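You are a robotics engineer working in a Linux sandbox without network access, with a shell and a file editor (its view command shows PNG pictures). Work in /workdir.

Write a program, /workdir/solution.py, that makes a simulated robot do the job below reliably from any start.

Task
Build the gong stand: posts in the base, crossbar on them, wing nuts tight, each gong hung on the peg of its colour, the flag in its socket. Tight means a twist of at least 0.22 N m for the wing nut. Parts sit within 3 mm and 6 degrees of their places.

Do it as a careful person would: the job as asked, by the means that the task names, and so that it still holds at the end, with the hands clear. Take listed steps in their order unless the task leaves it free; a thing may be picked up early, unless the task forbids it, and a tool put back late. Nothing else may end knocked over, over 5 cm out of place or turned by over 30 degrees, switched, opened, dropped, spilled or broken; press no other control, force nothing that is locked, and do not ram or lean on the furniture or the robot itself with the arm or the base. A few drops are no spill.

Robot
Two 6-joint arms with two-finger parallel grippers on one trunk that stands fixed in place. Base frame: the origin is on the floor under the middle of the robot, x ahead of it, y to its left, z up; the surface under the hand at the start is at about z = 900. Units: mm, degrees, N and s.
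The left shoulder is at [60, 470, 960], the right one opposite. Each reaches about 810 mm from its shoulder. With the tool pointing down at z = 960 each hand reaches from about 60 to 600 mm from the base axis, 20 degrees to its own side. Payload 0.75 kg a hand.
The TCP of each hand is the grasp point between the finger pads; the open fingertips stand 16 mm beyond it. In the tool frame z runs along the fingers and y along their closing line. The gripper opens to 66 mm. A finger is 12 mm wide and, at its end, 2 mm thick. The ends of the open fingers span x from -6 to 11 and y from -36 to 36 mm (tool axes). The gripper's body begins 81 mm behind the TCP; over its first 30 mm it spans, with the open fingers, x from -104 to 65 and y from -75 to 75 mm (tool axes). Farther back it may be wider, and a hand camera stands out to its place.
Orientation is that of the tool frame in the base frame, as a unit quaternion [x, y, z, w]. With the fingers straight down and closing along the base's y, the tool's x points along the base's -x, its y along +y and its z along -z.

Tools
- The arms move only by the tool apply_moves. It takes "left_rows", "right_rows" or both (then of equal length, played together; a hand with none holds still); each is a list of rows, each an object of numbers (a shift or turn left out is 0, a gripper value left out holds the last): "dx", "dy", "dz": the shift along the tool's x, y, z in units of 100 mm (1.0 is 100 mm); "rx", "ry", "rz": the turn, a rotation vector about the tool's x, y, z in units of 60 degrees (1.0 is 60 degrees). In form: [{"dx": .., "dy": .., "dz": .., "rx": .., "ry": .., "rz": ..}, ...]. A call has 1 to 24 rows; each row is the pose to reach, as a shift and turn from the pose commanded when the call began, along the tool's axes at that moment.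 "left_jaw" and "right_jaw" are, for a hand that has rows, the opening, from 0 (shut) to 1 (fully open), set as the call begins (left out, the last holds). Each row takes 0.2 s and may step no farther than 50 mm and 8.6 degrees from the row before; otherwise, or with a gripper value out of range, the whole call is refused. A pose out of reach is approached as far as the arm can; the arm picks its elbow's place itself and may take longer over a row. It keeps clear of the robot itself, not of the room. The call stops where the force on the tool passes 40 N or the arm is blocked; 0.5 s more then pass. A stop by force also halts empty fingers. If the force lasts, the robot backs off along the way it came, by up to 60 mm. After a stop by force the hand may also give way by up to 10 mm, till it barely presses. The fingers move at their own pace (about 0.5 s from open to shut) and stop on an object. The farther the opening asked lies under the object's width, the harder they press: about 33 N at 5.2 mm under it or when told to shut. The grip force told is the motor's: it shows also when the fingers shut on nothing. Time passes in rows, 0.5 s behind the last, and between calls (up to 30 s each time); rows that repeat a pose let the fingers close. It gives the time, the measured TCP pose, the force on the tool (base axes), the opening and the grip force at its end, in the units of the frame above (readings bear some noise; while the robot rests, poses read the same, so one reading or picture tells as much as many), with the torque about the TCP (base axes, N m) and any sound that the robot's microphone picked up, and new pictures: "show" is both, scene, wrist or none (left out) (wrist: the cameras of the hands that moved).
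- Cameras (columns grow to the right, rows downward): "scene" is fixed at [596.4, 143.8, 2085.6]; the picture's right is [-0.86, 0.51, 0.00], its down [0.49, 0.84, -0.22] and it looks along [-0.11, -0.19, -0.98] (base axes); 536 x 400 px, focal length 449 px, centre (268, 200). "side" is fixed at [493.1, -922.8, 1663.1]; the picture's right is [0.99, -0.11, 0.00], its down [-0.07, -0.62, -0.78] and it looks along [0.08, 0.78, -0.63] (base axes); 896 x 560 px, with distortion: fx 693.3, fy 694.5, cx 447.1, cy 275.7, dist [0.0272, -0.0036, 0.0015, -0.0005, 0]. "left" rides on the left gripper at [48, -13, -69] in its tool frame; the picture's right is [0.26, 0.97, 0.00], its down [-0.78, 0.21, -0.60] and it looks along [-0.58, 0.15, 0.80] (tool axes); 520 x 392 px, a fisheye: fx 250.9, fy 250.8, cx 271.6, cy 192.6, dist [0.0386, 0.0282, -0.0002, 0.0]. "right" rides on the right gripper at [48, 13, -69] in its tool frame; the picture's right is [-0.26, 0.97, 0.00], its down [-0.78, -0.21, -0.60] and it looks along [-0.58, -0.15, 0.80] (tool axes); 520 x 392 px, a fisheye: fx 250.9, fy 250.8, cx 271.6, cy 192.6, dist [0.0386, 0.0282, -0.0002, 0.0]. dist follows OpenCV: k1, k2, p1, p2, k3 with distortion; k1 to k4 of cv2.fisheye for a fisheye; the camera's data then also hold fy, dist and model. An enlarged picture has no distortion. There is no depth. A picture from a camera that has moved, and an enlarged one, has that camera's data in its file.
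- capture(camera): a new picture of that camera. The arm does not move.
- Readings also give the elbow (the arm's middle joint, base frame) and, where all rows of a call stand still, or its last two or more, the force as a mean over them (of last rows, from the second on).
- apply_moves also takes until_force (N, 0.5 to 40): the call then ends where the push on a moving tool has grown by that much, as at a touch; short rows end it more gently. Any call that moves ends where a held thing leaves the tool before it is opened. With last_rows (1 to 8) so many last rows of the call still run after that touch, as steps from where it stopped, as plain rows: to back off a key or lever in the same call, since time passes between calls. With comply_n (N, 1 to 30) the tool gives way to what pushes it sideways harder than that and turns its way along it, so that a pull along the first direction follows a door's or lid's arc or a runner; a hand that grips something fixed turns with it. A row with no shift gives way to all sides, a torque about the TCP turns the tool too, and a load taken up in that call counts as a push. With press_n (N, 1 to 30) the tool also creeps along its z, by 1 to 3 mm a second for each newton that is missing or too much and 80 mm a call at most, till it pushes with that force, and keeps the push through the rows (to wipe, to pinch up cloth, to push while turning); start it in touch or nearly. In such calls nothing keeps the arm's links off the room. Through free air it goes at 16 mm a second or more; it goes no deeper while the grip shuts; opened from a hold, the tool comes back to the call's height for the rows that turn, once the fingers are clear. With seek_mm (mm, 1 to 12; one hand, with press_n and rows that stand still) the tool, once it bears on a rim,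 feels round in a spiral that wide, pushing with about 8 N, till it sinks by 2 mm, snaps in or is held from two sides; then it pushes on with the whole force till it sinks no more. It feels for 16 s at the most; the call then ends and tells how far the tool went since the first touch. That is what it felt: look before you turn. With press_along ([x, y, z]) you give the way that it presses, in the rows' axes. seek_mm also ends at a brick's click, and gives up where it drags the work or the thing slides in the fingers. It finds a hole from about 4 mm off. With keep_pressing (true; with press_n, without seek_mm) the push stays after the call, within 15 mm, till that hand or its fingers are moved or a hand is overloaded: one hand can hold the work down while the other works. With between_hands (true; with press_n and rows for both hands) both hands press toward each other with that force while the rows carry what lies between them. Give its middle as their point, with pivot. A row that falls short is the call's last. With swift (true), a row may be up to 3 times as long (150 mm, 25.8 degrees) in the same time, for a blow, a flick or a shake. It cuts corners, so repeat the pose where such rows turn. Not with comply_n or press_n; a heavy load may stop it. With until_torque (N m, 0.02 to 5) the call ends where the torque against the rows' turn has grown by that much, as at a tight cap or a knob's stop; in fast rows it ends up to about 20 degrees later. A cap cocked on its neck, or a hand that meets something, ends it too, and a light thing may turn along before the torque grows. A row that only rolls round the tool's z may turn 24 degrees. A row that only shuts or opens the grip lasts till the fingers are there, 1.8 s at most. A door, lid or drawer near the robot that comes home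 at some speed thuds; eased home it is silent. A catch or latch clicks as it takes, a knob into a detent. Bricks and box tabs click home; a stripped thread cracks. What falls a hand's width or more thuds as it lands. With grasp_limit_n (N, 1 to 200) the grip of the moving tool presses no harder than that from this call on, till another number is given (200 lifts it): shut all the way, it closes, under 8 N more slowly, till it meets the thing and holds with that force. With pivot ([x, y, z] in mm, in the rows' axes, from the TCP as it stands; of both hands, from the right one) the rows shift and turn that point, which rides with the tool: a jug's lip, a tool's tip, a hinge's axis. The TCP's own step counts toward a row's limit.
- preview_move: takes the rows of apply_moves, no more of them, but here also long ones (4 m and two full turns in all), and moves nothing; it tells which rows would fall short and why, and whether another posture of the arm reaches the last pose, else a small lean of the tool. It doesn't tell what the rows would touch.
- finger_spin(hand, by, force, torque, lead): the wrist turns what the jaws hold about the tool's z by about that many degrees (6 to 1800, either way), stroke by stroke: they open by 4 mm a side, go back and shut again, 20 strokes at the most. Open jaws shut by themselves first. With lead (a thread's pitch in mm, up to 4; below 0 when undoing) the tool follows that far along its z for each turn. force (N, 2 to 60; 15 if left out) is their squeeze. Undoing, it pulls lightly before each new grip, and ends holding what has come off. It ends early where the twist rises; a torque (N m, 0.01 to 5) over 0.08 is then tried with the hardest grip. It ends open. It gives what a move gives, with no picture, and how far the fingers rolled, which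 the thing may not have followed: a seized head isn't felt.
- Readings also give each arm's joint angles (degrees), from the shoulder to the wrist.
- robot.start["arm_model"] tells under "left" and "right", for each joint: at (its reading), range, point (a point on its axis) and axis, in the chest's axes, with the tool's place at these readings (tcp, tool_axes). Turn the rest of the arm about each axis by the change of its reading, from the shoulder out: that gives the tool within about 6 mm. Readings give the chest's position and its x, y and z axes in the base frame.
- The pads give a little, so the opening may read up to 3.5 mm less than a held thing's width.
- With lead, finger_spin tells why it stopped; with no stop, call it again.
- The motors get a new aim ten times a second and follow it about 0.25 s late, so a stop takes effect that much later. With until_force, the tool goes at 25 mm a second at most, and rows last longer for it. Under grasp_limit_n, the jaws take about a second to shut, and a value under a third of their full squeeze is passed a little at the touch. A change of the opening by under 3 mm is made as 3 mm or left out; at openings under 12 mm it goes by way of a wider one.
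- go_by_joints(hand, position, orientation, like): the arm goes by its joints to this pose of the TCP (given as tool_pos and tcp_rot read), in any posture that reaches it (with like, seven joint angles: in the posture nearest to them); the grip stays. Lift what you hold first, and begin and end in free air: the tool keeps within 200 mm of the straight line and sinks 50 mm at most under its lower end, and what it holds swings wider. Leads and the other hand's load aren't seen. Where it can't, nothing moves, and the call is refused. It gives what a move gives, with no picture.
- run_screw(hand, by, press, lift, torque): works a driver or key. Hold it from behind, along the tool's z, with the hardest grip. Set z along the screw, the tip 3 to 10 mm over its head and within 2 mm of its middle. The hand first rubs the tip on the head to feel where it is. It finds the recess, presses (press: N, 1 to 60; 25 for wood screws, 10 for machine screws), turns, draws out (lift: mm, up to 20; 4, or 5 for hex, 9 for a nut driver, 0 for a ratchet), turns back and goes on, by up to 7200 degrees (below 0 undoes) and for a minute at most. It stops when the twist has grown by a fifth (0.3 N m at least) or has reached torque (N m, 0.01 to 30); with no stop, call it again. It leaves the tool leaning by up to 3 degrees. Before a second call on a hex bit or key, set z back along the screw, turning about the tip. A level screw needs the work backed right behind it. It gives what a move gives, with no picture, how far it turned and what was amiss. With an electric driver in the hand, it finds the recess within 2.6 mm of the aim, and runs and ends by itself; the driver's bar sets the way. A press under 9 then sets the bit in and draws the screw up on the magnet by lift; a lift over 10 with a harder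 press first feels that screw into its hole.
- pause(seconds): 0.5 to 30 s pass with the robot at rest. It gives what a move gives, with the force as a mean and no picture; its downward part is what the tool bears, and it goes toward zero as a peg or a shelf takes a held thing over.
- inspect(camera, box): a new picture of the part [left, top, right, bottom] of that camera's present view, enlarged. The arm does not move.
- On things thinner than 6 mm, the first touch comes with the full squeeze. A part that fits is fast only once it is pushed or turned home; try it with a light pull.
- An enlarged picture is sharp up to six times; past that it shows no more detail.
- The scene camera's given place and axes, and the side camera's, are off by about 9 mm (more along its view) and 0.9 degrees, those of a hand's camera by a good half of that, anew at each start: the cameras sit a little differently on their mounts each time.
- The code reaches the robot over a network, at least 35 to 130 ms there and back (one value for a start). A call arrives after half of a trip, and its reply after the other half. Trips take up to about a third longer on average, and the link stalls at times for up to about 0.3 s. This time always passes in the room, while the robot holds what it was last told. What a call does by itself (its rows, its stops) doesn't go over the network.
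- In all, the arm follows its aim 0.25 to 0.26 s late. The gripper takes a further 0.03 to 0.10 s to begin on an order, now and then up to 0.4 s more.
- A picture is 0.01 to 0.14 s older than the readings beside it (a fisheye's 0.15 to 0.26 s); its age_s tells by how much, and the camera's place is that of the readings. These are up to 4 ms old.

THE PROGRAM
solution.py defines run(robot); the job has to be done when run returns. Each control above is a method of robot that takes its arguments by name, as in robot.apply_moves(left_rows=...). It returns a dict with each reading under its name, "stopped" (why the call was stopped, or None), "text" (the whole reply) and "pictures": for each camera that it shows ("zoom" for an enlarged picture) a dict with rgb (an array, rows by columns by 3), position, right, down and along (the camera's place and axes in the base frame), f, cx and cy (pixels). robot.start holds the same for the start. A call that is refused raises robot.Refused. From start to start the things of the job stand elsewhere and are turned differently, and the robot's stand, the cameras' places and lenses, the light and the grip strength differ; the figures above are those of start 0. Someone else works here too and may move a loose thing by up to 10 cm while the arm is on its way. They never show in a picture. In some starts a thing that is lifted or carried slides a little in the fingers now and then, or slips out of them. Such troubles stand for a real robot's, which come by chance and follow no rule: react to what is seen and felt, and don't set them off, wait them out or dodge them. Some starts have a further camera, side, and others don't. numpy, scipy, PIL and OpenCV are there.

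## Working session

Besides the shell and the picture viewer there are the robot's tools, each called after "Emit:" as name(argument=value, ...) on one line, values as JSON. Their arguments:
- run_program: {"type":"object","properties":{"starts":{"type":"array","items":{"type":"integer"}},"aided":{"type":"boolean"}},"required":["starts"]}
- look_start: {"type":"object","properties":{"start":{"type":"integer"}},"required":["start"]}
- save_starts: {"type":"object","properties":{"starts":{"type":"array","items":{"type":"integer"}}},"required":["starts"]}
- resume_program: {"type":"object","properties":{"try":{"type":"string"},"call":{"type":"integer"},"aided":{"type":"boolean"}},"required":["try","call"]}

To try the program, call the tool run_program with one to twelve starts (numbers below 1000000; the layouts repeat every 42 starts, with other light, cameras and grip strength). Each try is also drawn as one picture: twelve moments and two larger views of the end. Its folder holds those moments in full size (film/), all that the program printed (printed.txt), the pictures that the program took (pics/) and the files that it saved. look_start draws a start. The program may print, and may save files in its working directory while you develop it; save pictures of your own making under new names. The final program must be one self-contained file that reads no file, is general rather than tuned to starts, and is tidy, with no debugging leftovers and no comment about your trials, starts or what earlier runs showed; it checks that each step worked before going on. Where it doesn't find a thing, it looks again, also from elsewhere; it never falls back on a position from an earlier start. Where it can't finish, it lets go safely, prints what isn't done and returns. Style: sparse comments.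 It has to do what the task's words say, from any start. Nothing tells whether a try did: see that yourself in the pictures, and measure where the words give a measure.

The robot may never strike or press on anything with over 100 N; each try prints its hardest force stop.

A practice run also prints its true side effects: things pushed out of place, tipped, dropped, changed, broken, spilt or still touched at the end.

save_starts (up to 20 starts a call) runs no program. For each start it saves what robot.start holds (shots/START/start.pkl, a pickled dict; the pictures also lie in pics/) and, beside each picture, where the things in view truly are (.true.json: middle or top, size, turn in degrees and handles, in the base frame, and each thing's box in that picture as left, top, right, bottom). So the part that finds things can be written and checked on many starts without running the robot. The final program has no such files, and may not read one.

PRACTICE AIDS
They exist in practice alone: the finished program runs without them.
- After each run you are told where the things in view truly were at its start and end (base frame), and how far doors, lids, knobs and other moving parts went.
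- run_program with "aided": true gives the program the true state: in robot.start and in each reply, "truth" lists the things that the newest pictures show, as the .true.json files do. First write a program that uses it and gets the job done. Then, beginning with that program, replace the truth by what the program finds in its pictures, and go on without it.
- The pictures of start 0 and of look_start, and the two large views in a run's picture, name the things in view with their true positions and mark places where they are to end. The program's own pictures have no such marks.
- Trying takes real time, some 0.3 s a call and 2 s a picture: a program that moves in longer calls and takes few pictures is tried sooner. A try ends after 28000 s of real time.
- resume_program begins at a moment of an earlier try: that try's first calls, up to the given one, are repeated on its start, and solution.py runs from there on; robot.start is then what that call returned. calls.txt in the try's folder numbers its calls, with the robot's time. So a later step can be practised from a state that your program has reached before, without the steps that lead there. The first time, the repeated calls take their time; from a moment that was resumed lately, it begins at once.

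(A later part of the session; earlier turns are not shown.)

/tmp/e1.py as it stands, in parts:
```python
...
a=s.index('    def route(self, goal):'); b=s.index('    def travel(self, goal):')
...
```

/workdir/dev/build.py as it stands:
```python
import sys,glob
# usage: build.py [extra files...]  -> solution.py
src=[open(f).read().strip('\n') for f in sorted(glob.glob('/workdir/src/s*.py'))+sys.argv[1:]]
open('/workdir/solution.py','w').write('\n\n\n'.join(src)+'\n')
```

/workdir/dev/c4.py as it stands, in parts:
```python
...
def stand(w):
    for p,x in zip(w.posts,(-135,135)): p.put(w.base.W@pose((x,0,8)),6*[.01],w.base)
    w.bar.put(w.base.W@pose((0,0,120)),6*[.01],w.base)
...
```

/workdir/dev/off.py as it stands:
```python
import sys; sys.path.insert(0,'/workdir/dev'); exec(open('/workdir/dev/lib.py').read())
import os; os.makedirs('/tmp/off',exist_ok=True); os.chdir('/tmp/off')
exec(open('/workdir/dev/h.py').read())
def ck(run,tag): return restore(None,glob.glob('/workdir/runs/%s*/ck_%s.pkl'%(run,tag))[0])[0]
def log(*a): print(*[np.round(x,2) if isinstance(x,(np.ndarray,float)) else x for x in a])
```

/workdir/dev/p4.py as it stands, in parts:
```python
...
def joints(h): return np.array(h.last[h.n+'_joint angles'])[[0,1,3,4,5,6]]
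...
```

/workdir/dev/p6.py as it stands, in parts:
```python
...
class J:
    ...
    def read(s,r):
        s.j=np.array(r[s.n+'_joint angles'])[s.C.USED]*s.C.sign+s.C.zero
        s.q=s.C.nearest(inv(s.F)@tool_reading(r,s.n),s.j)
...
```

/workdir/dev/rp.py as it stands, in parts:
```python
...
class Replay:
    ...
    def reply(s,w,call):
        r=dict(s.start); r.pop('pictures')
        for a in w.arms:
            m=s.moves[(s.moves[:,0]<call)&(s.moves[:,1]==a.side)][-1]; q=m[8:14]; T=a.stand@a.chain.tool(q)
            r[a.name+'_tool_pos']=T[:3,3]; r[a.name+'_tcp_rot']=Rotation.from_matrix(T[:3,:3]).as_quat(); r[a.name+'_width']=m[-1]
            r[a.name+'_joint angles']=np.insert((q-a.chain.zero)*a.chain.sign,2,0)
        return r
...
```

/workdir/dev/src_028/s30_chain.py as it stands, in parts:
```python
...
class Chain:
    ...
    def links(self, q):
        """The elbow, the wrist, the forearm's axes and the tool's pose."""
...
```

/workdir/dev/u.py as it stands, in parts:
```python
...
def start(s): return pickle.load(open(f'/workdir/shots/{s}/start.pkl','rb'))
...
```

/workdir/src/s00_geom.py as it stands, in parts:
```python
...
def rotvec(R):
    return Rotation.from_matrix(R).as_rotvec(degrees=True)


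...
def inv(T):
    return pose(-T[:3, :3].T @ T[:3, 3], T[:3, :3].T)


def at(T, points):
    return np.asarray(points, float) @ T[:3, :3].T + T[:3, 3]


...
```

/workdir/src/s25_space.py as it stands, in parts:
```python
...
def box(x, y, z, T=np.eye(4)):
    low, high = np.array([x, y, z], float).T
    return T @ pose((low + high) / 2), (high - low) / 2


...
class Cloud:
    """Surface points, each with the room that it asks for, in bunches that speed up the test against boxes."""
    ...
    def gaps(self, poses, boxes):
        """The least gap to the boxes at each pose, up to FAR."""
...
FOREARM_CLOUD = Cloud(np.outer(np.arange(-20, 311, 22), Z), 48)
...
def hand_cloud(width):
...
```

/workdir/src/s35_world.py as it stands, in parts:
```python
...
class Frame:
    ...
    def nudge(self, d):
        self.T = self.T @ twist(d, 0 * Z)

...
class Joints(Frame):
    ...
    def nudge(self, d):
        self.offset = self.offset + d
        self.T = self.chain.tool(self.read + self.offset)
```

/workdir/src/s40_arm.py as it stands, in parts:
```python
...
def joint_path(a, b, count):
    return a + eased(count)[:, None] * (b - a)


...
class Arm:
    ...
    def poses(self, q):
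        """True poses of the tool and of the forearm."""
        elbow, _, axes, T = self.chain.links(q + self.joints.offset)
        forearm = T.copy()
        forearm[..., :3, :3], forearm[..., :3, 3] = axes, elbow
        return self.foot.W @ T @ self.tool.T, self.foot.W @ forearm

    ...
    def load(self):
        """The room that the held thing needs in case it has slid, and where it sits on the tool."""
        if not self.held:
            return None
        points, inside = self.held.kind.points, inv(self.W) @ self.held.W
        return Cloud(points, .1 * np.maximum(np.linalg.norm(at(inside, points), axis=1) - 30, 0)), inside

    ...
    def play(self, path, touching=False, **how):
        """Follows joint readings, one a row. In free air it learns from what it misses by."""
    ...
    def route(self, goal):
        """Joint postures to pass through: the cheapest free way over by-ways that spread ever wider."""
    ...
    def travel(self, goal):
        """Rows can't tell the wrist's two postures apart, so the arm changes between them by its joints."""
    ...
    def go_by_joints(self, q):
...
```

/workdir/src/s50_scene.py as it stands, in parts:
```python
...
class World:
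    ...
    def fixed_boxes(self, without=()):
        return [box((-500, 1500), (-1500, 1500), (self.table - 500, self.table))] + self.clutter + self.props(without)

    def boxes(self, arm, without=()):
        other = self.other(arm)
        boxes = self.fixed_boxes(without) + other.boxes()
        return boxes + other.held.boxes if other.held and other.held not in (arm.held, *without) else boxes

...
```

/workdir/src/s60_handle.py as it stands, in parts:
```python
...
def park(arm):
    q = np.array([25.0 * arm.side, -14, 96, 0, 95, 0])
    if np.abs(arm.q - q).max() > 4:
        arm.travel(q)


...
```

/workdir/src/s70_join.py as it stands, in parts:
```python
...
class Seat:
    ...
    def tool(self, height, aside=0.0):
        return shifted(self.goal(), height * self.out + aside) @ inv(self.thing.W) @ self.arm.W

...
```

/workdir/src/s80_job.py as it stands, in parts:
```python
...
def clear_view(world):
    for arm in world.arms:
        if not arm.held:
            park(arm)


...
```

View /workdir/pics/m.png

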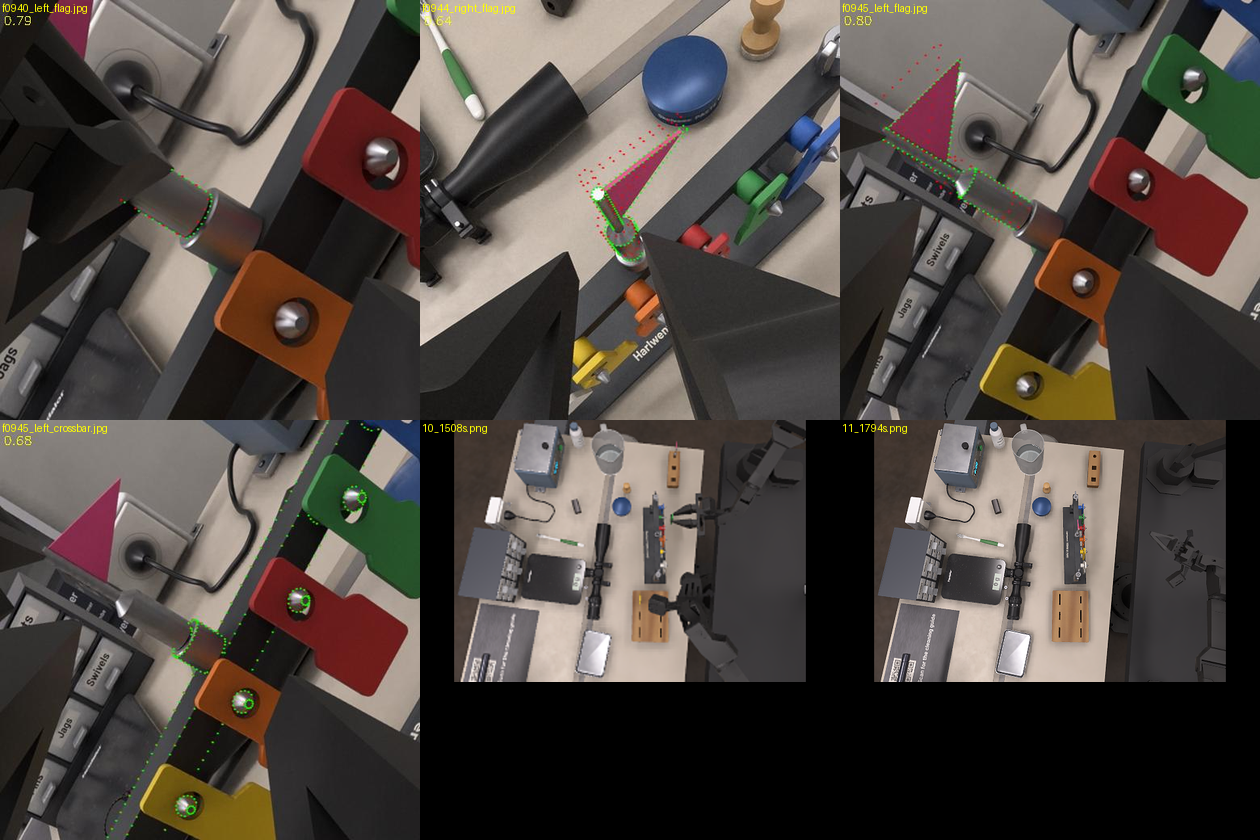

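```bash
cd /workdir; cat src/s30_chain.py; sed -n 1,79p src/s50_scene.py | grep -n -A18 "def act"; python3 - <<'E'
import pickle
s=pickle.load(open('/workdir/shots/0/start.pkl','rb'))
for j in s['arm_model']['left']['joints']: print(j)
E
```

```text
# ---------------------------------------------------------------- arm kinematics

def turns(axis, degrees):
    c, s = np.cos(np.radians(degrees)), np.sin(np.radians(degrees))
    i, j = (axis + 1) % 3, (axis + 2) % 3
    R = np.zeros(np.shape(degrees) + (3, 3))
    R[..., axis, axis], R[..., i, i], R[..., j, j], R[..., j, i], R[..., i, j] = 1, c, c, s, -s
    return R


def tool_reading(reply, name):
    return pose(reply[name + "_tool_pos"], Rotation.from_quat(reply[name + "_tcp_rot"]).as_matrix())


class Chain:
    """Waist, shoulder, elbow and a spherical wrist, seen from the shoulder; all angles zero is straight up."""

    USED = [0, 1, 3, 4, 5, 6]

    def __init__(self, model):
        point, axis, read = (np.array(model[key], float)[self.USED] for key in ("point", "axis", "at"))
        self.shoulder = point[1]
        self.upper, self.fore, self.hand = (norm(b - a) for a, b in
                                            ((point[1], point[2]), (point[2], point[4]), (point[4], model["tcp"])))
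        tool = pose(model["tcp"] - self.shoulder, Rotation.from_matrix(np.transpose(model["tool_axes"])).as_matrix())
        q = min(self.solve(tool)[0], key=lambda q: abs(abs(q[3]) - abs(read[3])))
        self.sign = np.sign((self.axes(q)[0] * axis).sum(1))
        self.zero = q - self.sign * read
        self.low, self.high = np.sort(np.array(model["range"])[self.USED].T * self.sign + self.zero, 0)

    def links(self, q):
        """The elbow, the wrist, the forearm's axes and the tool's pose."""
        q = np.moveaxis(np.asarray(q, float), -1, 0)
        waist = turns(2, q[0])
        forearm = waist @ turns(1, q[1] + q[2])
        elbow = (waist @ turns(1, q[1]))[..., 2] * self.upper
        wrist = elbow + forearm[..., 2] * self.fore
        T = np.zeros(q.shape[1:] + (4, 4))
        T[..., :3, :3] = forearm @ turns(2, q[3]) @ turns(1, q[4]) @ turns(2, q[5])
        T[..., :3, 3], T[..., 3, 3] = wrist + T[..., :3, 2] * self.hand, 1
        return elbow, wrist, forearm, T

    def tool(self, q):
        return self.links(q)[3]

    def axes(self, q):
        elbow, wrist, forearm, T = self.links(q)
        return (np.array([Z, forearm[:, 1], forearm[:, 1], forearm[:, 2], forearm @ turns(2, q[3])[:, 1], T[:3, 2]]),
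                np.array([0 * Z, 0 * Z, elbow, wrist, wrist, wrist]))

    def jacobian(self, q):
        """The tool's twist in its own axes for a degree of each joint."""
        (axes, points), T = self.axes(q), self.tool(q)
        return np.r_[T[:3, :3].T @ np.radians(np.cross(axes, T[:3, 3] - points)).T, T[:3, :3].T @ axes.T]

    def solve(self, T):
        """Both wrist postures for each pose, and how many millimetres of reach are to spare."""
        wrist = T[..., :3, 3] - self.hand * T[..., :3, 2]
        far, a, b = np.linalg.norm(wrist, axis=-1), self.upper, self.fore
        bend = np.arccos(np.clip((far ** 2 - a * a - b * b) / (2 * a * b), -1, 1))
        lean = np.arccos(wrist[..., 2] / far) - np.arctan2(b * np.sin(bend), a + b * np.cos(bend))
        arm = np.degrees([np.arctan2(wrist[..., 1], wrist[..., 0]), lean, bend])
        M = np.swapaxes(turns(2, arm[0]) @ turns(1, arm[1] + arm[2]), -1, -2) @ T[..., :3, :3]
        both = [[*arm, *np.degrees([np.arctan2(s * M[..., 1, 2], s * M[..., 0, 2]),
                                    s * np.arccos(np.clip(M[..., 2, 2], -1, 1)),
                                    np.arctan2(s * M[..., 2, 1], -s * M[..., 2, 0])])] for s in (1, -1)]
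        return np.moveaxis(np.array(both), (0, 1), (-2, -1)), a + b - far

    def nearest(self, T, like):
        both = like + (self.solve(T)[0] - like + 180) % 360 - 180
        return both[np.abs(both - like).sum(1).argmin()]
37:    def act(self, control, **arguments):
38-        try:
39-            reply = getattr(self.robot, control)(**arguments)
40-        except self.robot.Refused as why:
41-            raise Trouble("%s was refused: %s" % (control, why))
42-        for arm in self.arms:
43-            arm.take_readings(reply)
44-        return reply
45-
46-    def lay(self, thing):
47-        """Takes in that a thing rests level on what is under it, unless it looks otherwise or may be propped up."""
48-        W, centre, loose = thing.W, thing.centre, bool(thing.kind.grips)
49-        props = self.props([other for other in self.things if other.rides_on(thing)]) if loose else []
50-        floor = max([self.table] + [T[2, 3] + half[2] for T, half in props if T[2, 3] < centre[2]
51-                                    and (np.abs(at(inv(T), centre)) < half)[:2].all()])
52-        rest = max(thing.kind.rests, key=lambda T: T[2, :3] @ W[2, :3])
53-        spot = flat_pose(*centre[:2], floor, yaw_of(W[:3, 0]))
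54-        if thing.kind.cloud.gaps(shifted(spot @ rest, 2 * Z), props)[0] < 1.5:
55-            return FalseTraceback (most recent call last):
  File "<stdin>", line 3, in <module>
KeyError: 'joints'
```

```bash
cd /workdir/dev; cat > /tmp/a.py <<'E'
exec(open('/workdir/dev/off.py').read())
w=ck('034_start55','13'); L,R=w.arms
print(L.chain.low,L.chain.high)
for a,q in((L,(-95.6,38.8,61.1,-83.3,-73.4,-33.2)),(L,(-91,42,61,-88,-72,-31)),(R,(66.3,44.7,29.6,-49.1,100.9,-100.3))):
    q=np.array(q); e,wr,_,T=a.chain.links(q); print(a.name,at(a.stand,e).round(),at(a.stand,wr).round(),(a.stand@T)[:3,3].round(),(a.stand@T)[:3,2].round(2))
L.joints.read=np.array((-95.6,38.8,61.1,-83.3,-73.4,-33.2)); L.joints.nudge(0); R.joints.read=np.array((66.3,44.7,29.6,-49.1,100.9,-100.3)); R.joints.nudge(0)
print('gap to other',L.gaps(L.q,R.boxes(),L.width), L.gaps(L.q,w.boxes(L),L.width))
print(L.route(np.array([25.0,-14,96,0,95,0])))
print([ (T[:3,3].round(),h) for T,h in w.fixed_boxes()[:1]])
E
python3 /tmp/a.py; grep -n -A16 "def fixed_boxes" ../src/s50_scene.py; grep -n -B1 -A10 "^FOREARM\b\|^def hand_boxes" ../src/s25_space.py
```

```text
[-175.01  -92.8    -9.19 -174.96 -105.02 -175.04] [174.99  81.2  166.81 175.04 125.98 174.96]
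left [  41.  279. 1198.] [  12.  -15. 1147.] [ 196.  -94. 1159.] [ 0.92 -0.39  0.06]
left [  56.  265. 1187.] [  51.  -27. 1120.] [ 240.  -92. 1112.] [ 0.94 -0.33 -0.04]
right [ 146. -273. 1177.] [ 263.   -9. 1259.] [ 398.  -70. 1125.] [ 0.68 -0.31 -0.67]
gap to other [15.] [15.]
[array([ -89.85,  -13.1 ,  105.5 , -115.53,  -56.89,    6.12]), array([ 25., -14.,  96.,   0.,  95.,   0.])]
[(array([500.,   0., 650.]), array([1000., 1500.,  250.]))]
109:    def fixed_boxes(self, without=()):
110-        return [box((-500, 1500), (-1500, 1500), (self.table - 500, self.table))] + self.clutter + self.props(without)
111-
112-    def boxes(self, arm, without=()):
113-        other = self.other(arm)
114-        boxes = self.fixed_boxes(without) + other.boxes()
115-        return boxes + other.held.boxes if other.held and other.held not in (arm.held, *without) else boxes
116-
117-    def screens(self, camera, without=()):
118-        """All that may hide something from a camera."""
119-        placed = [(thing.kind.shape, thing.W) for thing in self.things if thing.found and thing not in without]
120-        for arm in self.arms:
121-            tool, forearm = arm.poses(arm.q)
122-            if arm.tool not in without:
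123-                placed += fingers_at(tool, arm.width)
124-            placed += [(OWN_HAND_SHAPE, tool)] if camera == arm.name else [(HAND_SHAPE, tool), (FOREARM_SHAPE, forearm)]
125-        return placed
64-        box((-62, -26), (-16, 16), (-140, -108)), box((32, 68), (-26, 26), (-94, -60))]
65:FOREARM = [box((-35, 35), (-35, 35), (-40, 310))]
66-FOREARM_CLOUD = Cloud(np.outer(np.arange(-20, 311, 22), Z), 48)
67-# Rows of z, least and most x, inner and outer y of a finger
68-FINGER = np.array([(16, -.3, 9.4, 0, 2.6), (-25, -14.8, 17.8, 3.8, 20), (-43, -21, 31, 5, 30),
69-                   (-60, -27, 35, 6, 33), (-80, -27, 35, 7, 33)])
70-FINGER_LEVELS = np.array([16, 12.5, 9, 5, 1, -4, -10, -17, -25, -34, -43, -52, -61, -70, -80])
71-
72-
73-def finger_section(z):
74-    return [np.interp(-z, -FINGER[:, 0], FINGER[:, k]) for k in range(1, 5)]
75-
76-
77:def hand_boxes(width):
78-    boxes = list(HAND)
79-    for front, back in zip(FINGER_LEVELS[::2], FINGER_LEVELS[2::2]):
80-        x0, x1, _, outer = finger_section(.3 * front + .7 * back)
81-        y = width / 2 + np.array([finger_section(front)[2], outer])
82-        boxes += [box((x0, x1), y, (back, front)), box((x0, x1), -y[::-1], (back, front))]
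83-    return boxes
84-
85-
86-@functools.lru_cache(None)
87-def hand_cloud(width):
```

```bash
cd /workdir/dev; cat > e20.py <<'E'
@guarded
def run(robot):
    w=World(robot); L,R=w.arms
    w.clutter=[box((200,1200),(-900,900),(w.table,w.table+100))]; w.rim=np.array([(1,0,-900.)])
    for arm in w.arms: arm.go_by_joints(arm.q-(0,3,0,0,0,0))
    clear_view(w)
    def last(): return L.reply['text'].split('\n')[0][:400]
    L.travel(np.array([-80,30,70,-88,-72,-31.])); print(L.q.round())
    for q in ((-91,42,61,-88,-72,-31),(-95.6,38.8,61.1,-83.3,-73.4,-33.2),(-89.85,-13.1,105.5,-115.53,-56.89,6.12)):
        r=L.play(joint_path(L.q,np.array(q),20)); print(r,L.q.round(),[l for l in L.reply['text'].split('\n') if 'short' in l or 'row' in l][:3])
    p=robot.capture(camera='scene'); cv2.imwrite('s.jpg',p['pictures']['scene']['rgb'][:,:,::-1])
    if 'side' in robot.start['pictures']: p=robot.capture(camera='side'); cv2.imwrite('s2.jpg',p['pictures']['side']['rgb'][:,:,::-1])
    # where does the robot keep its wrist from going?
    for q1 in (-70,-80,-90,-100):
        out=[]
        for q2,q3 in ((20,60),(38,61),(55,40),(10,100),(30,100),(45,85)):
            q=np.array([q1,q2,q3,-83,-73,-33.]); T=inv(L.chain.tool(L.aim))@L.chain.tool(q)
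            v=np.r_[T[:3,3]/100,rotvec(T[:3,:3])/60]
            t=robot.preview_move(left_rows=[dict(zip(('dx','dy','dz','rx','ry','rz'),v.tolist()))])['text']
            print(q1,q2,q3,at(L.stand,L.chain.links(q)[1]).round(),t[:130].replace('\n',' '))
    try: L.go_by_joints(np.array([25.0,-14,96,0,-95,0])); print('gbj ok',L.q.round())
    except Trouble as t: print(t)
E
python3 build.py h.py e20.py
```

```text
(no output)
```

Emit:
run_program(starts=[55])

```text
start 55: the program ran to its end; ended at 50 s after 39 calls; force stops 0; side effects: none; picture: runs/035_start55/film.png
truly, at the start (base frame, mm): gong stand base middle [454.0, -89.0, 917.0], turned -90.0 degrees; square post middle [388.0, -352.0, 974.0], turned -87.0 degrees; square post middle [391.0, -402.0, 974.0], turned -87.0 degrees; white gong middle [381.0, 174.0, 942.0], turned -84.0 degrees; yellow gong middle [463.0, 125.0, 940.0], turned -84.0 degrees; orange gong middle [450.0, 240.0, 938.0], turned -84.0 degrees; red gong middle [375.0, 232.0, 936.0], turned -84.0 degrees; green gong middle [457.0, 182.0, 935.0], turned -84.0 degrees; blue gong middle [387.0, 117.0, 933.0], turned -84.0 degrees; crossbar middle [348.0, -86.0, 914.0], turned -96.0 degrees; wind flag middle [395.0, -468.0, 942.0], turned -87.0 degrees; wing nut middle [301.0, -288.0, 908.0], turned -111.0 degrees; wing nut middle [464.0, -303.0, 908.0], turned -116.0 degrees; slotted gong holder middle [419.0, 178.0, 908.0], turned -84.0 degrees; post holder middle [391.0, -402.0, 912.0], turned -87.0 degrees; wax tin lid middle [575.0, -220.0, 919.0], turned -90.0 degrees
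truly, at the end (base frame, mm): gong stand base middle [454.0, -89.0, 917.0], turned -90.0 degrees; square post middle [388.0, -352.0, 974.0], turned -87.0 degrees; square post middle [391.0, -402.0, 974.0], turned -87.0 degrees; white gong middle [381.0, 174.0, 942.0], turned -84.0 degrees; yellow gong middle [463.0, 125.0, 940.0], turned -84.0 degrees; orange gong middle [450.0, 240.0, 938.0], turned -84.0 degrees; red gong middle [375.0, 232.0, 936.0], turned -84.0 degrees; green gong middle [457.0, 182.0, 935.0], turned -84.0 degrees; blue gong middle [387.0, 117.0, 933.0], turned -84.0 degrees; crossbar middle [348.0, -86.0, 914.0], turned -96.0 degrees; wind flag middle [395.0, -468.0, 942.0], turned -87.0 degrees; wing nut middle [301.0, -288.0, 908.0], turned -111.0 degrees; wing nut middle [464.0, -303.0, 908.0], turned -116.0 degrees; post holder middle [391.0, -402.0, 912.0], turned -87.0 degrees; measuring jug middle [650.0, -415.0, 972.0], turned -70.0 degrees; felt wax dauber middle [565.0, -295.0, 927.0], turned -90.0 degrees
[-80.  30.  70. -88. -72. -31.]
None [-91.  42.  61. -88. -72. -31.] []
None [-96.  39.  61. -83. -73. -33.] []
None [ -90.  -13.  105. -115.  -57.    6.] []
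-70 20 60 [ 197.   94. 1299.] every row is in reach
-70 38 61 [ 226.   14. 1154.] every row is in reach
-70 55 40 [ 248.  -47. 1109.] every row is in reach
-70 10 100 [ 175.  155. 1159.] every row is in reach
-70 30 100 [ 191.  110. 1032.] every row is in reach
-70 45 85 [213.  50. 983.] every row is in reach
-80 20 60 [ 129.   76. 1299.] every row is in reach
-80 38 61 [ 144.   -8. 1154.] every row is in reach
-80 55 40 [ 155.  -71. 1109.] every row is in reach
-80 10 100 [ 118.  140. 1159.] every row is in reach
-80 30 100 [ 126.   93. 1032.] every row is in reach
-80 45 85 [137.  30. 983.] every row is in reach
-90 20 60 [  60.   70. 1299.] every row is in reach
-90 38 61 [  60.  -15. 1154.] every row is in reach
-90 55 40 [  60.  -80. 1109.] every row is in reach
-90 10 100 [  60.  135. 1159.] every row is in reach
-90 30 100 [  60.   87. 1032.] every row is in reach
-90 45 85 [ 60.  24. 983.] every row is in reach
-100 20 60 [  -9.   76. 1299.] every row is in reach
-100 38 61 [ -24.   -8. 1154.] every row is in reach
-100 55 40 [ -35.  -71. 1109.] every row is in reach
-100 10 100 [   2.  140. 1159.] every row is in reach
-100 30 100 [  -6.   93. 1032.] every row is in reach
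-100 45 85 [-17.  30. 983.] every row is in reach
gbj ok [ 25. -14.  97.  -0. -95.   0.]
calls 39 real 32
```

```bash
cd /workdir/dev; cat > e20.py <<'E'
@guarded
def run(robot):
    w=World(robot); L,R=w.arms
    w.clutter=[box((200,1200),(-900,900),(w.table,w.table+100))]; w.rim=np.array([(1,0,-900.)])
    for arm in w.arms: arm.go_by_joints(arm.q-(0,3,0,0,0,0))
    clear_view(w)
    R.travel(np.array([63,42,41,-48,92,-98.]))
    def tx(a): return [l[:300] for l in a.reply['text'].split('\n') if 'short' in l or 'row' in l][:2]
    L.travel(np.array([-57,12,98,-90,-14,-21.])); 
    print(L.play(joint_path(L.q,np.array([-91,42,61,-88,-72,-31.]),28)),L.q.round(),tx(L))
    print(R.play(joint_path(R.q,np.array([66.3,44.7,29.6,-49.1,100.9,-100.3]),8)),R.q.round(),tx(R))
    Cloud.FAR=80.
    for k in range(3):
        print('gap',L.gaps(L.q,R.boxes(),L.width),R.gaps(R.q,L.boxes(),R.width))
        Cloud.FAR=15.; way=L.route(np.array([25.0,-14,96,0,95,0])); print(np.round(way)); Cloud.FAR=80.
        print('gaps',L.gaps(joint_path(L.q,way[0],12),R.boxes(),L.width).round()); Cloud.FAR=15.
        try: park(L); print('parked'); break
        except Trouble as t: print(t,L.q.round(),tx(L), L.reply['text'][:300])
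    p=robot.capture(camera='scene'); cv2.imwrite('s.jpg',p['pictures']['scene']['rgb'][:,:,::-1])
E
python3 build.py h.py e20.py
```

```text
(no output)
```

Emit:
run_program(starts=[55])

```text
start 55: the program ran to its end; ended at 47 s after 18 calls; force stops 0; side effects: none; picture: runs/036_start55/film.png
truly, at the start (base frame, mm): gong stand base middle [454.0, -89.0, 917.0], turned -90.0 degrees; square post middle [388.0, -352.0, 974.0], turned -87.0 degrees; square post middle [391.0, -402.0, 974.0], turned -87.0 degrees; white gong middle [381.0, 174.0, 942.0], turned -84.0 degrees; yellow gong middle [463.0, 125.0, 940.0], turned -84.0 degrees; orange gong middle [450.0, 240.0, 938.0], turned -84.0 degrees; red gong middle [375.0, 232.0, 936.0], turned -84.0 degrees; green gong middle [457.0, 182.0, 935.0], turned -84.0 degrees; blue gong middle [387.0, 117.0, 933.0], turned -84.0 degrees; crossbar middle [348.0, -86.0, 914.0], turned -96.0 degrees; wind flag middle [395.0, -468.0, 942.0], turned -87.0 degrees; wing nut middle [301.0, -288.0, 908.0], turned -111.0 degrees; wing nut middle [464.0, -303.0, 908.0], turned -116.0 degrees; slotted gong holder middle [419.0, 178.0, 908.0], turned -84.0 degrees; post holder middle [391.0, -402.0, 912.0], turned -87.0 degrees; wax tin lid middle [575.0, -220.0, 919.0], turned -90.0 degrees
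truly, at the end (base frame, mm): gong stand base middle [454.0, -89.0, 917.0], turned -90.0 degrees; square post middle [388.0, -352.0, 974.0], turned -87.0 degrees; square post middle [391.0, -402.0, 974.0], turned -87.0 degrees; white gong middle [381.0, 174.0, 942.0], turned -84.0 degrees; yellow gong middle [463.0, 125.0, 940.0], turned -84.0 degrees; orange gong middle [450.0, 240.0, 938.0], turned -84.0 degrees; red gong middle [375.0, 232.0, 936.0], turned -84.0 degrees; green gong middle [457.0, 182.0, 935.0], turned -84.0 degrees; blue gong middle [387.0, 117.0, 933.0], turned -84.0 degrees; crossbar middle [348.0, -86.0, 914.0], turned -96.0 degrees; wind flag middle [395.0, -468.0, 942.0], turned -87.0 degrees; wing nut middle [301.0, -288.0, 908.0], turned -111.0 degrees; wing nut middle [464.0, -303.0, 908.0], turned -116.0 degrees; slotted gong holder middle [419.0, 178.0, 908.0], turned -84.0 degrees; wax tin lid middle [575.0, -220.0, 919.0], turned -90.0 degrees; paste wax tin middle [575.0, -220.0, 910.0], turned -90.0 degrees
it fell short [-67.  21.  87. -89. -33. -25.] ['left hand out of reach, approached as far as the arm can: row 11 (row 11: the arm would meet the other arm; short by 5.0 mm and 1.0 degrees)']
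None [  64.   45.   30.  -50.  101. -101.] []
gap [-16.13] [-18.39]
[[-10. -39.  91. -39.  31. -60.]
 [ 25. -14.  96.   0.  95.   0.]]
gaps [-14.  -0.   9.  59.  80.  80.  80.  80.  80.  80.  80.  80.]
the left arm was held up: it fell short [-67.  20.  84. -93. -33. -21.] ['left hand out of reach, approached as far as the arm can: row 3 (row 3: the arm would meet the other arm; short by 12.0 mm and 1.0 degrees)'] t: 45.0
left_tool_pos: [382.1, 2.7, 1126.2]
left_tcp_rot: [-0.465, 0.632, -0.577, 0.226]
left_wrist_force: [-1.8, 5.1, -5.4]
left_wrist_torque: [-0.32, -0.16, -0.09]
left_width: 65.5
left_finger_force: 0.1
left_joint angles: [66.6, 9.0, 0.0, 95.4, 92.5, -33.3, 20.9]
left_elbow: [101.9, 373.0, 1246.7
gap [-18.1] [-20.3]
[[ 12. -10.  87. -40.  55. -15.]
 [ 25. -14.  96.   0.  95.   0.]]
gaps [-17.   4.   1.  44.  80.  80.  80.  80.  80.  80.  80.  80.]
the left arm was held up: it fell short [-67.  20.  84. -93. -33. -21.] ['left hand out of reach, approached as far as the arm can: row 1 (row 1: the arm would meet the other arm; short by 11.0 mm and 1.0 degrees)'] t: 45.9
left_tool_pos: [382.2, 2.5, 1126.7]
left_tcp_rot: [-0.465, 0.632, -0.577, 0.226]
left_wrist_force: [-1.4, 4.5, -5.3]
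left_wrist_torque: [-0.26, -0.16, -0.1]
left_width: 65.5
left_finger_force: 0.0
left_joint angles: [66.6, 9.0, 0.0, 95.3, 92.6, -33.3, 20.8]
left_elbow: [101.9, 373.0, 1246.7]
gap [-18.29] [-20.59]
[[  0.  -7.  92. -25.  60.  -4.]
 [ 25. -14.  96.   0.  95.   0.]]
gaps [-18.  -3.   5.  19.  68.  80.  80.  80.  80.  80.  80.  80.]
the left arm was held up: it fell short [-67.  20.  84. -92. -33. -21.] ['left hand out of reach, approached as far as the arm can: row 1 (row 1: the arm would meet the other arm; short by 11.0 mm and 1.0 degrees)'] t: 46.8
left_tool_pos: [382.2, 2.5, 1127.2]
left_tcp_rot: [-0.465, 0.631, -0.578, 0.226]
left_wrist_force: [-0.8, 4.7, -4.6]
left_wrist_torque: [-0.29, -0.15, -0.11]
left_width: 65.5
left_finger_force: 0.0
left_joint angles: [66.6, 9.0, 0.0, 95.3, 92.6, -33.3, 20.8]
left_elbow: [101.9, 373.0, 1246.7
calls 18 real 30
```

```bash
cd /workdir/dev; cat > /tmp/a.py <<'E'
exec(open('/workdir/dev/off.py').read())
w=ck('034_start55','13'); L,R=w.arms
Cloud.FAR=90.
def put(a,q): a.joints.read=np.array(q,float); a.joints.nudge(0)
def parts(a,b):
    t,f=a.poses(a.q); B=b.boxes(); 
    return [round(float(c.gaps(T,bx)[0])) for c,T in ((hand_cloud(round(a.width)),t),(FOREARM_CLOUD,f)) for bx in (B[:-1],B[-1:])]
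print(L.width,R.width); R.width=20.5
for ql,qr in (((-91,42,61,-88,-72,-31),(66,44,30,-49,101,-100)),((-95.6,38.8,61.1,-83.3,-73.4,-33.2),(66.3,44.7,29.6,-49.1,100.9,-100.3)),((-67,21,87,-89,-33,-25),(63,42,41,-48,92,-98))):
    put(L,ql); put(R,qr); print('hand-hand, hand-fore, fore-hand, fore-fore',parts(L,R),parts(R,L))
E
python3 /tmp/a.py; sed -n 60,66p ../src/s25_space.py; grep -h "fell short" ../runs/03[0-4]*/log.txt | grep -c TROUBLE;  grep -l "fell short" ../runs/03[0-4]*/log.txt; awk '$1==946||$1==947' ../runs/034_start55/moves.txt | cut -d' ' -f1,2,33
```

```text
29.0 28.8
hand-hand, hand-fore, fore-hand, fore-fore [22, 29, 90, 90] [14, 90, 36, 90]
hand-hand, hand-fore, fore-hand, fore-fore [59, 23, 90, 90] [52, 90, 20, 90]
hand-hand, hand-fore, fore-hand, fore-fore [-12, 31, 84, 75] [-12, 90, 24, 90]


HAND = [box((-30, 32), (-76, 76), (-100, -80)), box((-26, 26), (-28, 28), (-225, -100)),
        box((-23, 23), (-22, 22), (-14, 14), pose((-81, 0, -111), rot(Y, 25))),
        box((-62, -26), (-16, 16), (-140, -108)), box((32, 68), (-26, 26), (-94, -60))]
FOREARM = [box((-35, 35), (-35, 35), (-40, 310))]
FOREARM_CLOUD = Cloud(np.outer(np.arange(-20, 311, 22), Z), 48)
8
../runs/034_start55/log.txt
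946 -1 23.5
947 1 29.0
```

```bash
cd /workdir/runs/034_start55; python3 - <<'E'
import cv2,numpy as np
def c(f,x,y,h): return cv2.resize(cv2.imread(f)[y-h:y+h,x-h:x+h],(420,420),interpolation=cv2.INTER_CUBIC)
im=np.vstack([np.hstack([c('f0940_left_flag.jpg',250,270,130),c('f0940_left_crossbar.jpg',250,270,130),c('f0939_right_flag.jpg',260,260,260)]),np.hstack([c('f0945_left_flag.jpg',190,230,130),c('f0945_left_crossbar.jpg',190,230,130),c('f0944_right_flag.jpg',260,240,110)])])
cv2.imwrite('/workdir/pics/m.png',im)
E
grep -n "\.boxes(" /workdir/src/*.py | cut -c1-170
```

```text
/workdir/src/s40_arm.py:244:        boxes, ends, load = self.world.boxes(self), np.array([self.q, goal]), self.load()
/workdir/src/s40_arm.py:254:        if self.gaps(goal, self.world.other(self).boxes(), self.width)[0] < -2:
/workdir/src/s50_scene.py:114:        boxes = self.fixed_boxes(without) + other.boxes()
/workdir/src/s60_handle.py:19:    if not other.held and arm.gaps(q, other.boxes(), arm.width, arm.load())[0] < 14:
/workdir/src/s60_handle.py:46:    boxes, screens = world.boxes(arm) + list(keep_off), world.screens(arm.name)
/workdir/src/s60_handle.py:330:    if taker.gaps(taker.q, giver.boxes(joints[0]), taker.width)[0] < 14:
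/workdir/src/s70_join.py:44:        keep_off = [b for W in later for b in arm.boxes(arm.nearest(W, arm.q), arm.width + PLAY)]
```

View /workdir/pics/m.png

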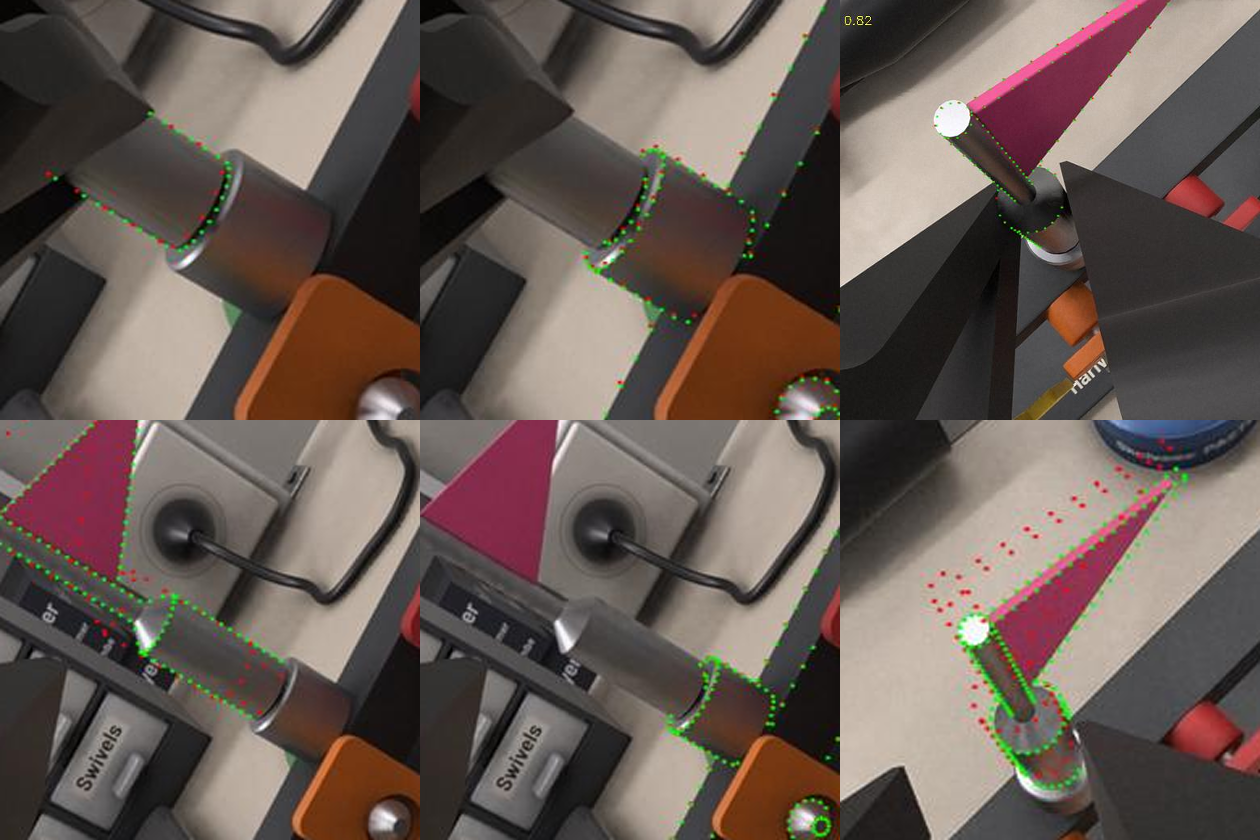

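```bash
cd /workdir/dev; cat > /tmp/a.py <<'E'
exec(open('/workdir/dev/off.py').read())
w=ck('034_start55','13'); L,R=w.arms
M=np.loadtxt('/workdir/runs/034_start55/moves.txt')
for m in M[(M[:,0]>=931)&(M[:,0]<=943)]:
    A,Q=R.stand@R.chain.tool(m[2:8]),R.stand@R.chain.tool(m[8:14])
    print(int(m[0]),'aim',A[:3,3].round(1),'at',Q[:3,3].round(1),Q[:3,2].round(2),'F',m[14:17],'way',m[20:26],'bias',m[26:32],m[32])
# how much does the hand rise in the easing move after push_home, over all runs?
import re
out=[]
for d in sorted(glob.glob('/workdir/runs/03[34]_start*')):
    M=np.loadtxt(d+'/moves.txt'); lines=open(d+'/log.txt').read().split('\n'); step=''; prev=None
    for l in lines:
        if 'STEP' in l: step=l.split()[3]
        if 'seat touched' in l: prev=int(l[1:].split()[0])
        if 'seat release' in l and step in('0','1','2','13') and prev:
            k=np.flatnonzero(M[:,0]>prev)[0]; side=M[k,1]; j=[i for i in range(k) if M[i,1]==side][-1]; a=w.arms[int(side<0)]
            out.append((step,round(float(a.chain.tool(M[k,8:14])[2,3]-a.chain.tool(M[j,8:14])[2,3]),1)))
for s in ('0','1','2','13'): print(s,[v for k,v in out if k==s])
E
python3 /tmp/a.py
```

```text
931 aim [ 426.3  -84.1 1100.7] at [ 423.1  -81.6 1090.3] [ 0.68 -0.3  -0.67] F [-1.7 -3.3 -1.3] way [-1.    1.   -1.    0.86  0.73  1.  ] bias [-0.15  0.18 -0.36  0.08  0.31 -0.  ] 10.5
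932 aim [ 424.9  -87.3 1097.8] at [ 423.8  -82.  1078.2] [ 0.68 -0.3  -0.67] F [ 2.5  3.7 -0.2] way [-0.96 -1.    1.    0.46 -1.    1.  ] bias [-0.14  0.03 -0.07  0.03  0.05  0.06] 10.5
935 aim [ 425.3  -86.5 1089.3] at [ 423.5  -82.1 1077.2] [ 0.68 -0.29 -0.67] F [1.4 2.5 0.4] way [-1.   -0.47  1.    1.   -1.    1.  ] bias [-0.14  0.03 -0.07  0.03  0.05  0.06] 10.5
936 aim [ 426.   -84.1 1077.7] at [ 424.3  -82.1 1074.7] [ 0.68 -0.3  -0.67] F [-0.4 -0.1  2.8] way [-0.69  1.    1.    0.42 -1.    1.  ] bias [-0.14  0.03 -0.07  0.03  0.05  0.06] 10.5
937 aim [ 424.9  -82.8 1074. ] at [ 424.5  -82.1 1074.7] [ 0.68 -0.3  -0.67] F [0.  0.9 3.2] way [ 0.16  1.    1.   -0.29 -1.    1.  ] bias [-0.14  0.03 -0.07  0.03  0.05  0.06] 10.5
938 aim [ 423.7  -81.5 1069.1] at [ 424.8  -81.8 1074.7] [ 0.68 -0.29 -0.67] F [-0.7  1.3  4.2] way [ 0.93  1.    1.   -0.47 -1.    1.  ] bias [-0.14  0.03 -0.07  0.03  0.05  0.06] 10.5
941 aim [ 424.7  -80.9 1085.9] at [ 424.7  -81.3 1084.4] [ 0.68 -0.3  -0.67] F [-2.8 -2.7 -1.6] way [ 1.  1. -1. -1.  1. -1.] bias [-0.14  0.03 -0.07  0.03  0.05  0.06] 10.5
942 aim [ 424.7  -80.9 1085.9] at [ 425.   -81.2 1084.7] [ 0.68 -0.31 -0.67] F [-2.1 -3.  -1.8] way [ 1.  1. -1. -1.  1. -1.] bias [-0.14  0.03 -0.07  0.03  0.05  0.06] 20.6
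943 aim [ 394.7  -69.4 1126.1] at [ 398.1  -71.6 1124.9] [ 0.68 -0.31 -0.67] F [-1.2 -3.2 -1.7] way [ 1.  1. -1. -1.  1. -1.] bias [-0.14  0.03 -0.07  0.03  0.05  0.06] 20.6
0 [-0.5, -0.0, -0.0, 0.1, -1.0, 0.1, 0.1, 0.0, 0.7, -0.1, 0.1, -0.3, -0.1, 0.1, -0.3, -0.1]
1 [-0.0, -0.0, 0.1, 0.2, 0.6, -0.8, -0.1, 0.1, -1.0, -0.1, -0.1, 0.1, -0.1, -0.6, 0.0, 0.0]
2 [-0.1, 0.2, 0.4, -0.0, 0.1, 0.6, 0.1, -0.3, -0.3, 1.0, 0.6, 0.1, 0.9, 0.0, 0.9, 0.1]
13 [0.3, 2.8, 0.4, -0.0, 0.4, -0.1, 0.0, -0.3, 0.2, -0.3, 0.0, 0.2, 0.1, -0.1, 0.2]
```

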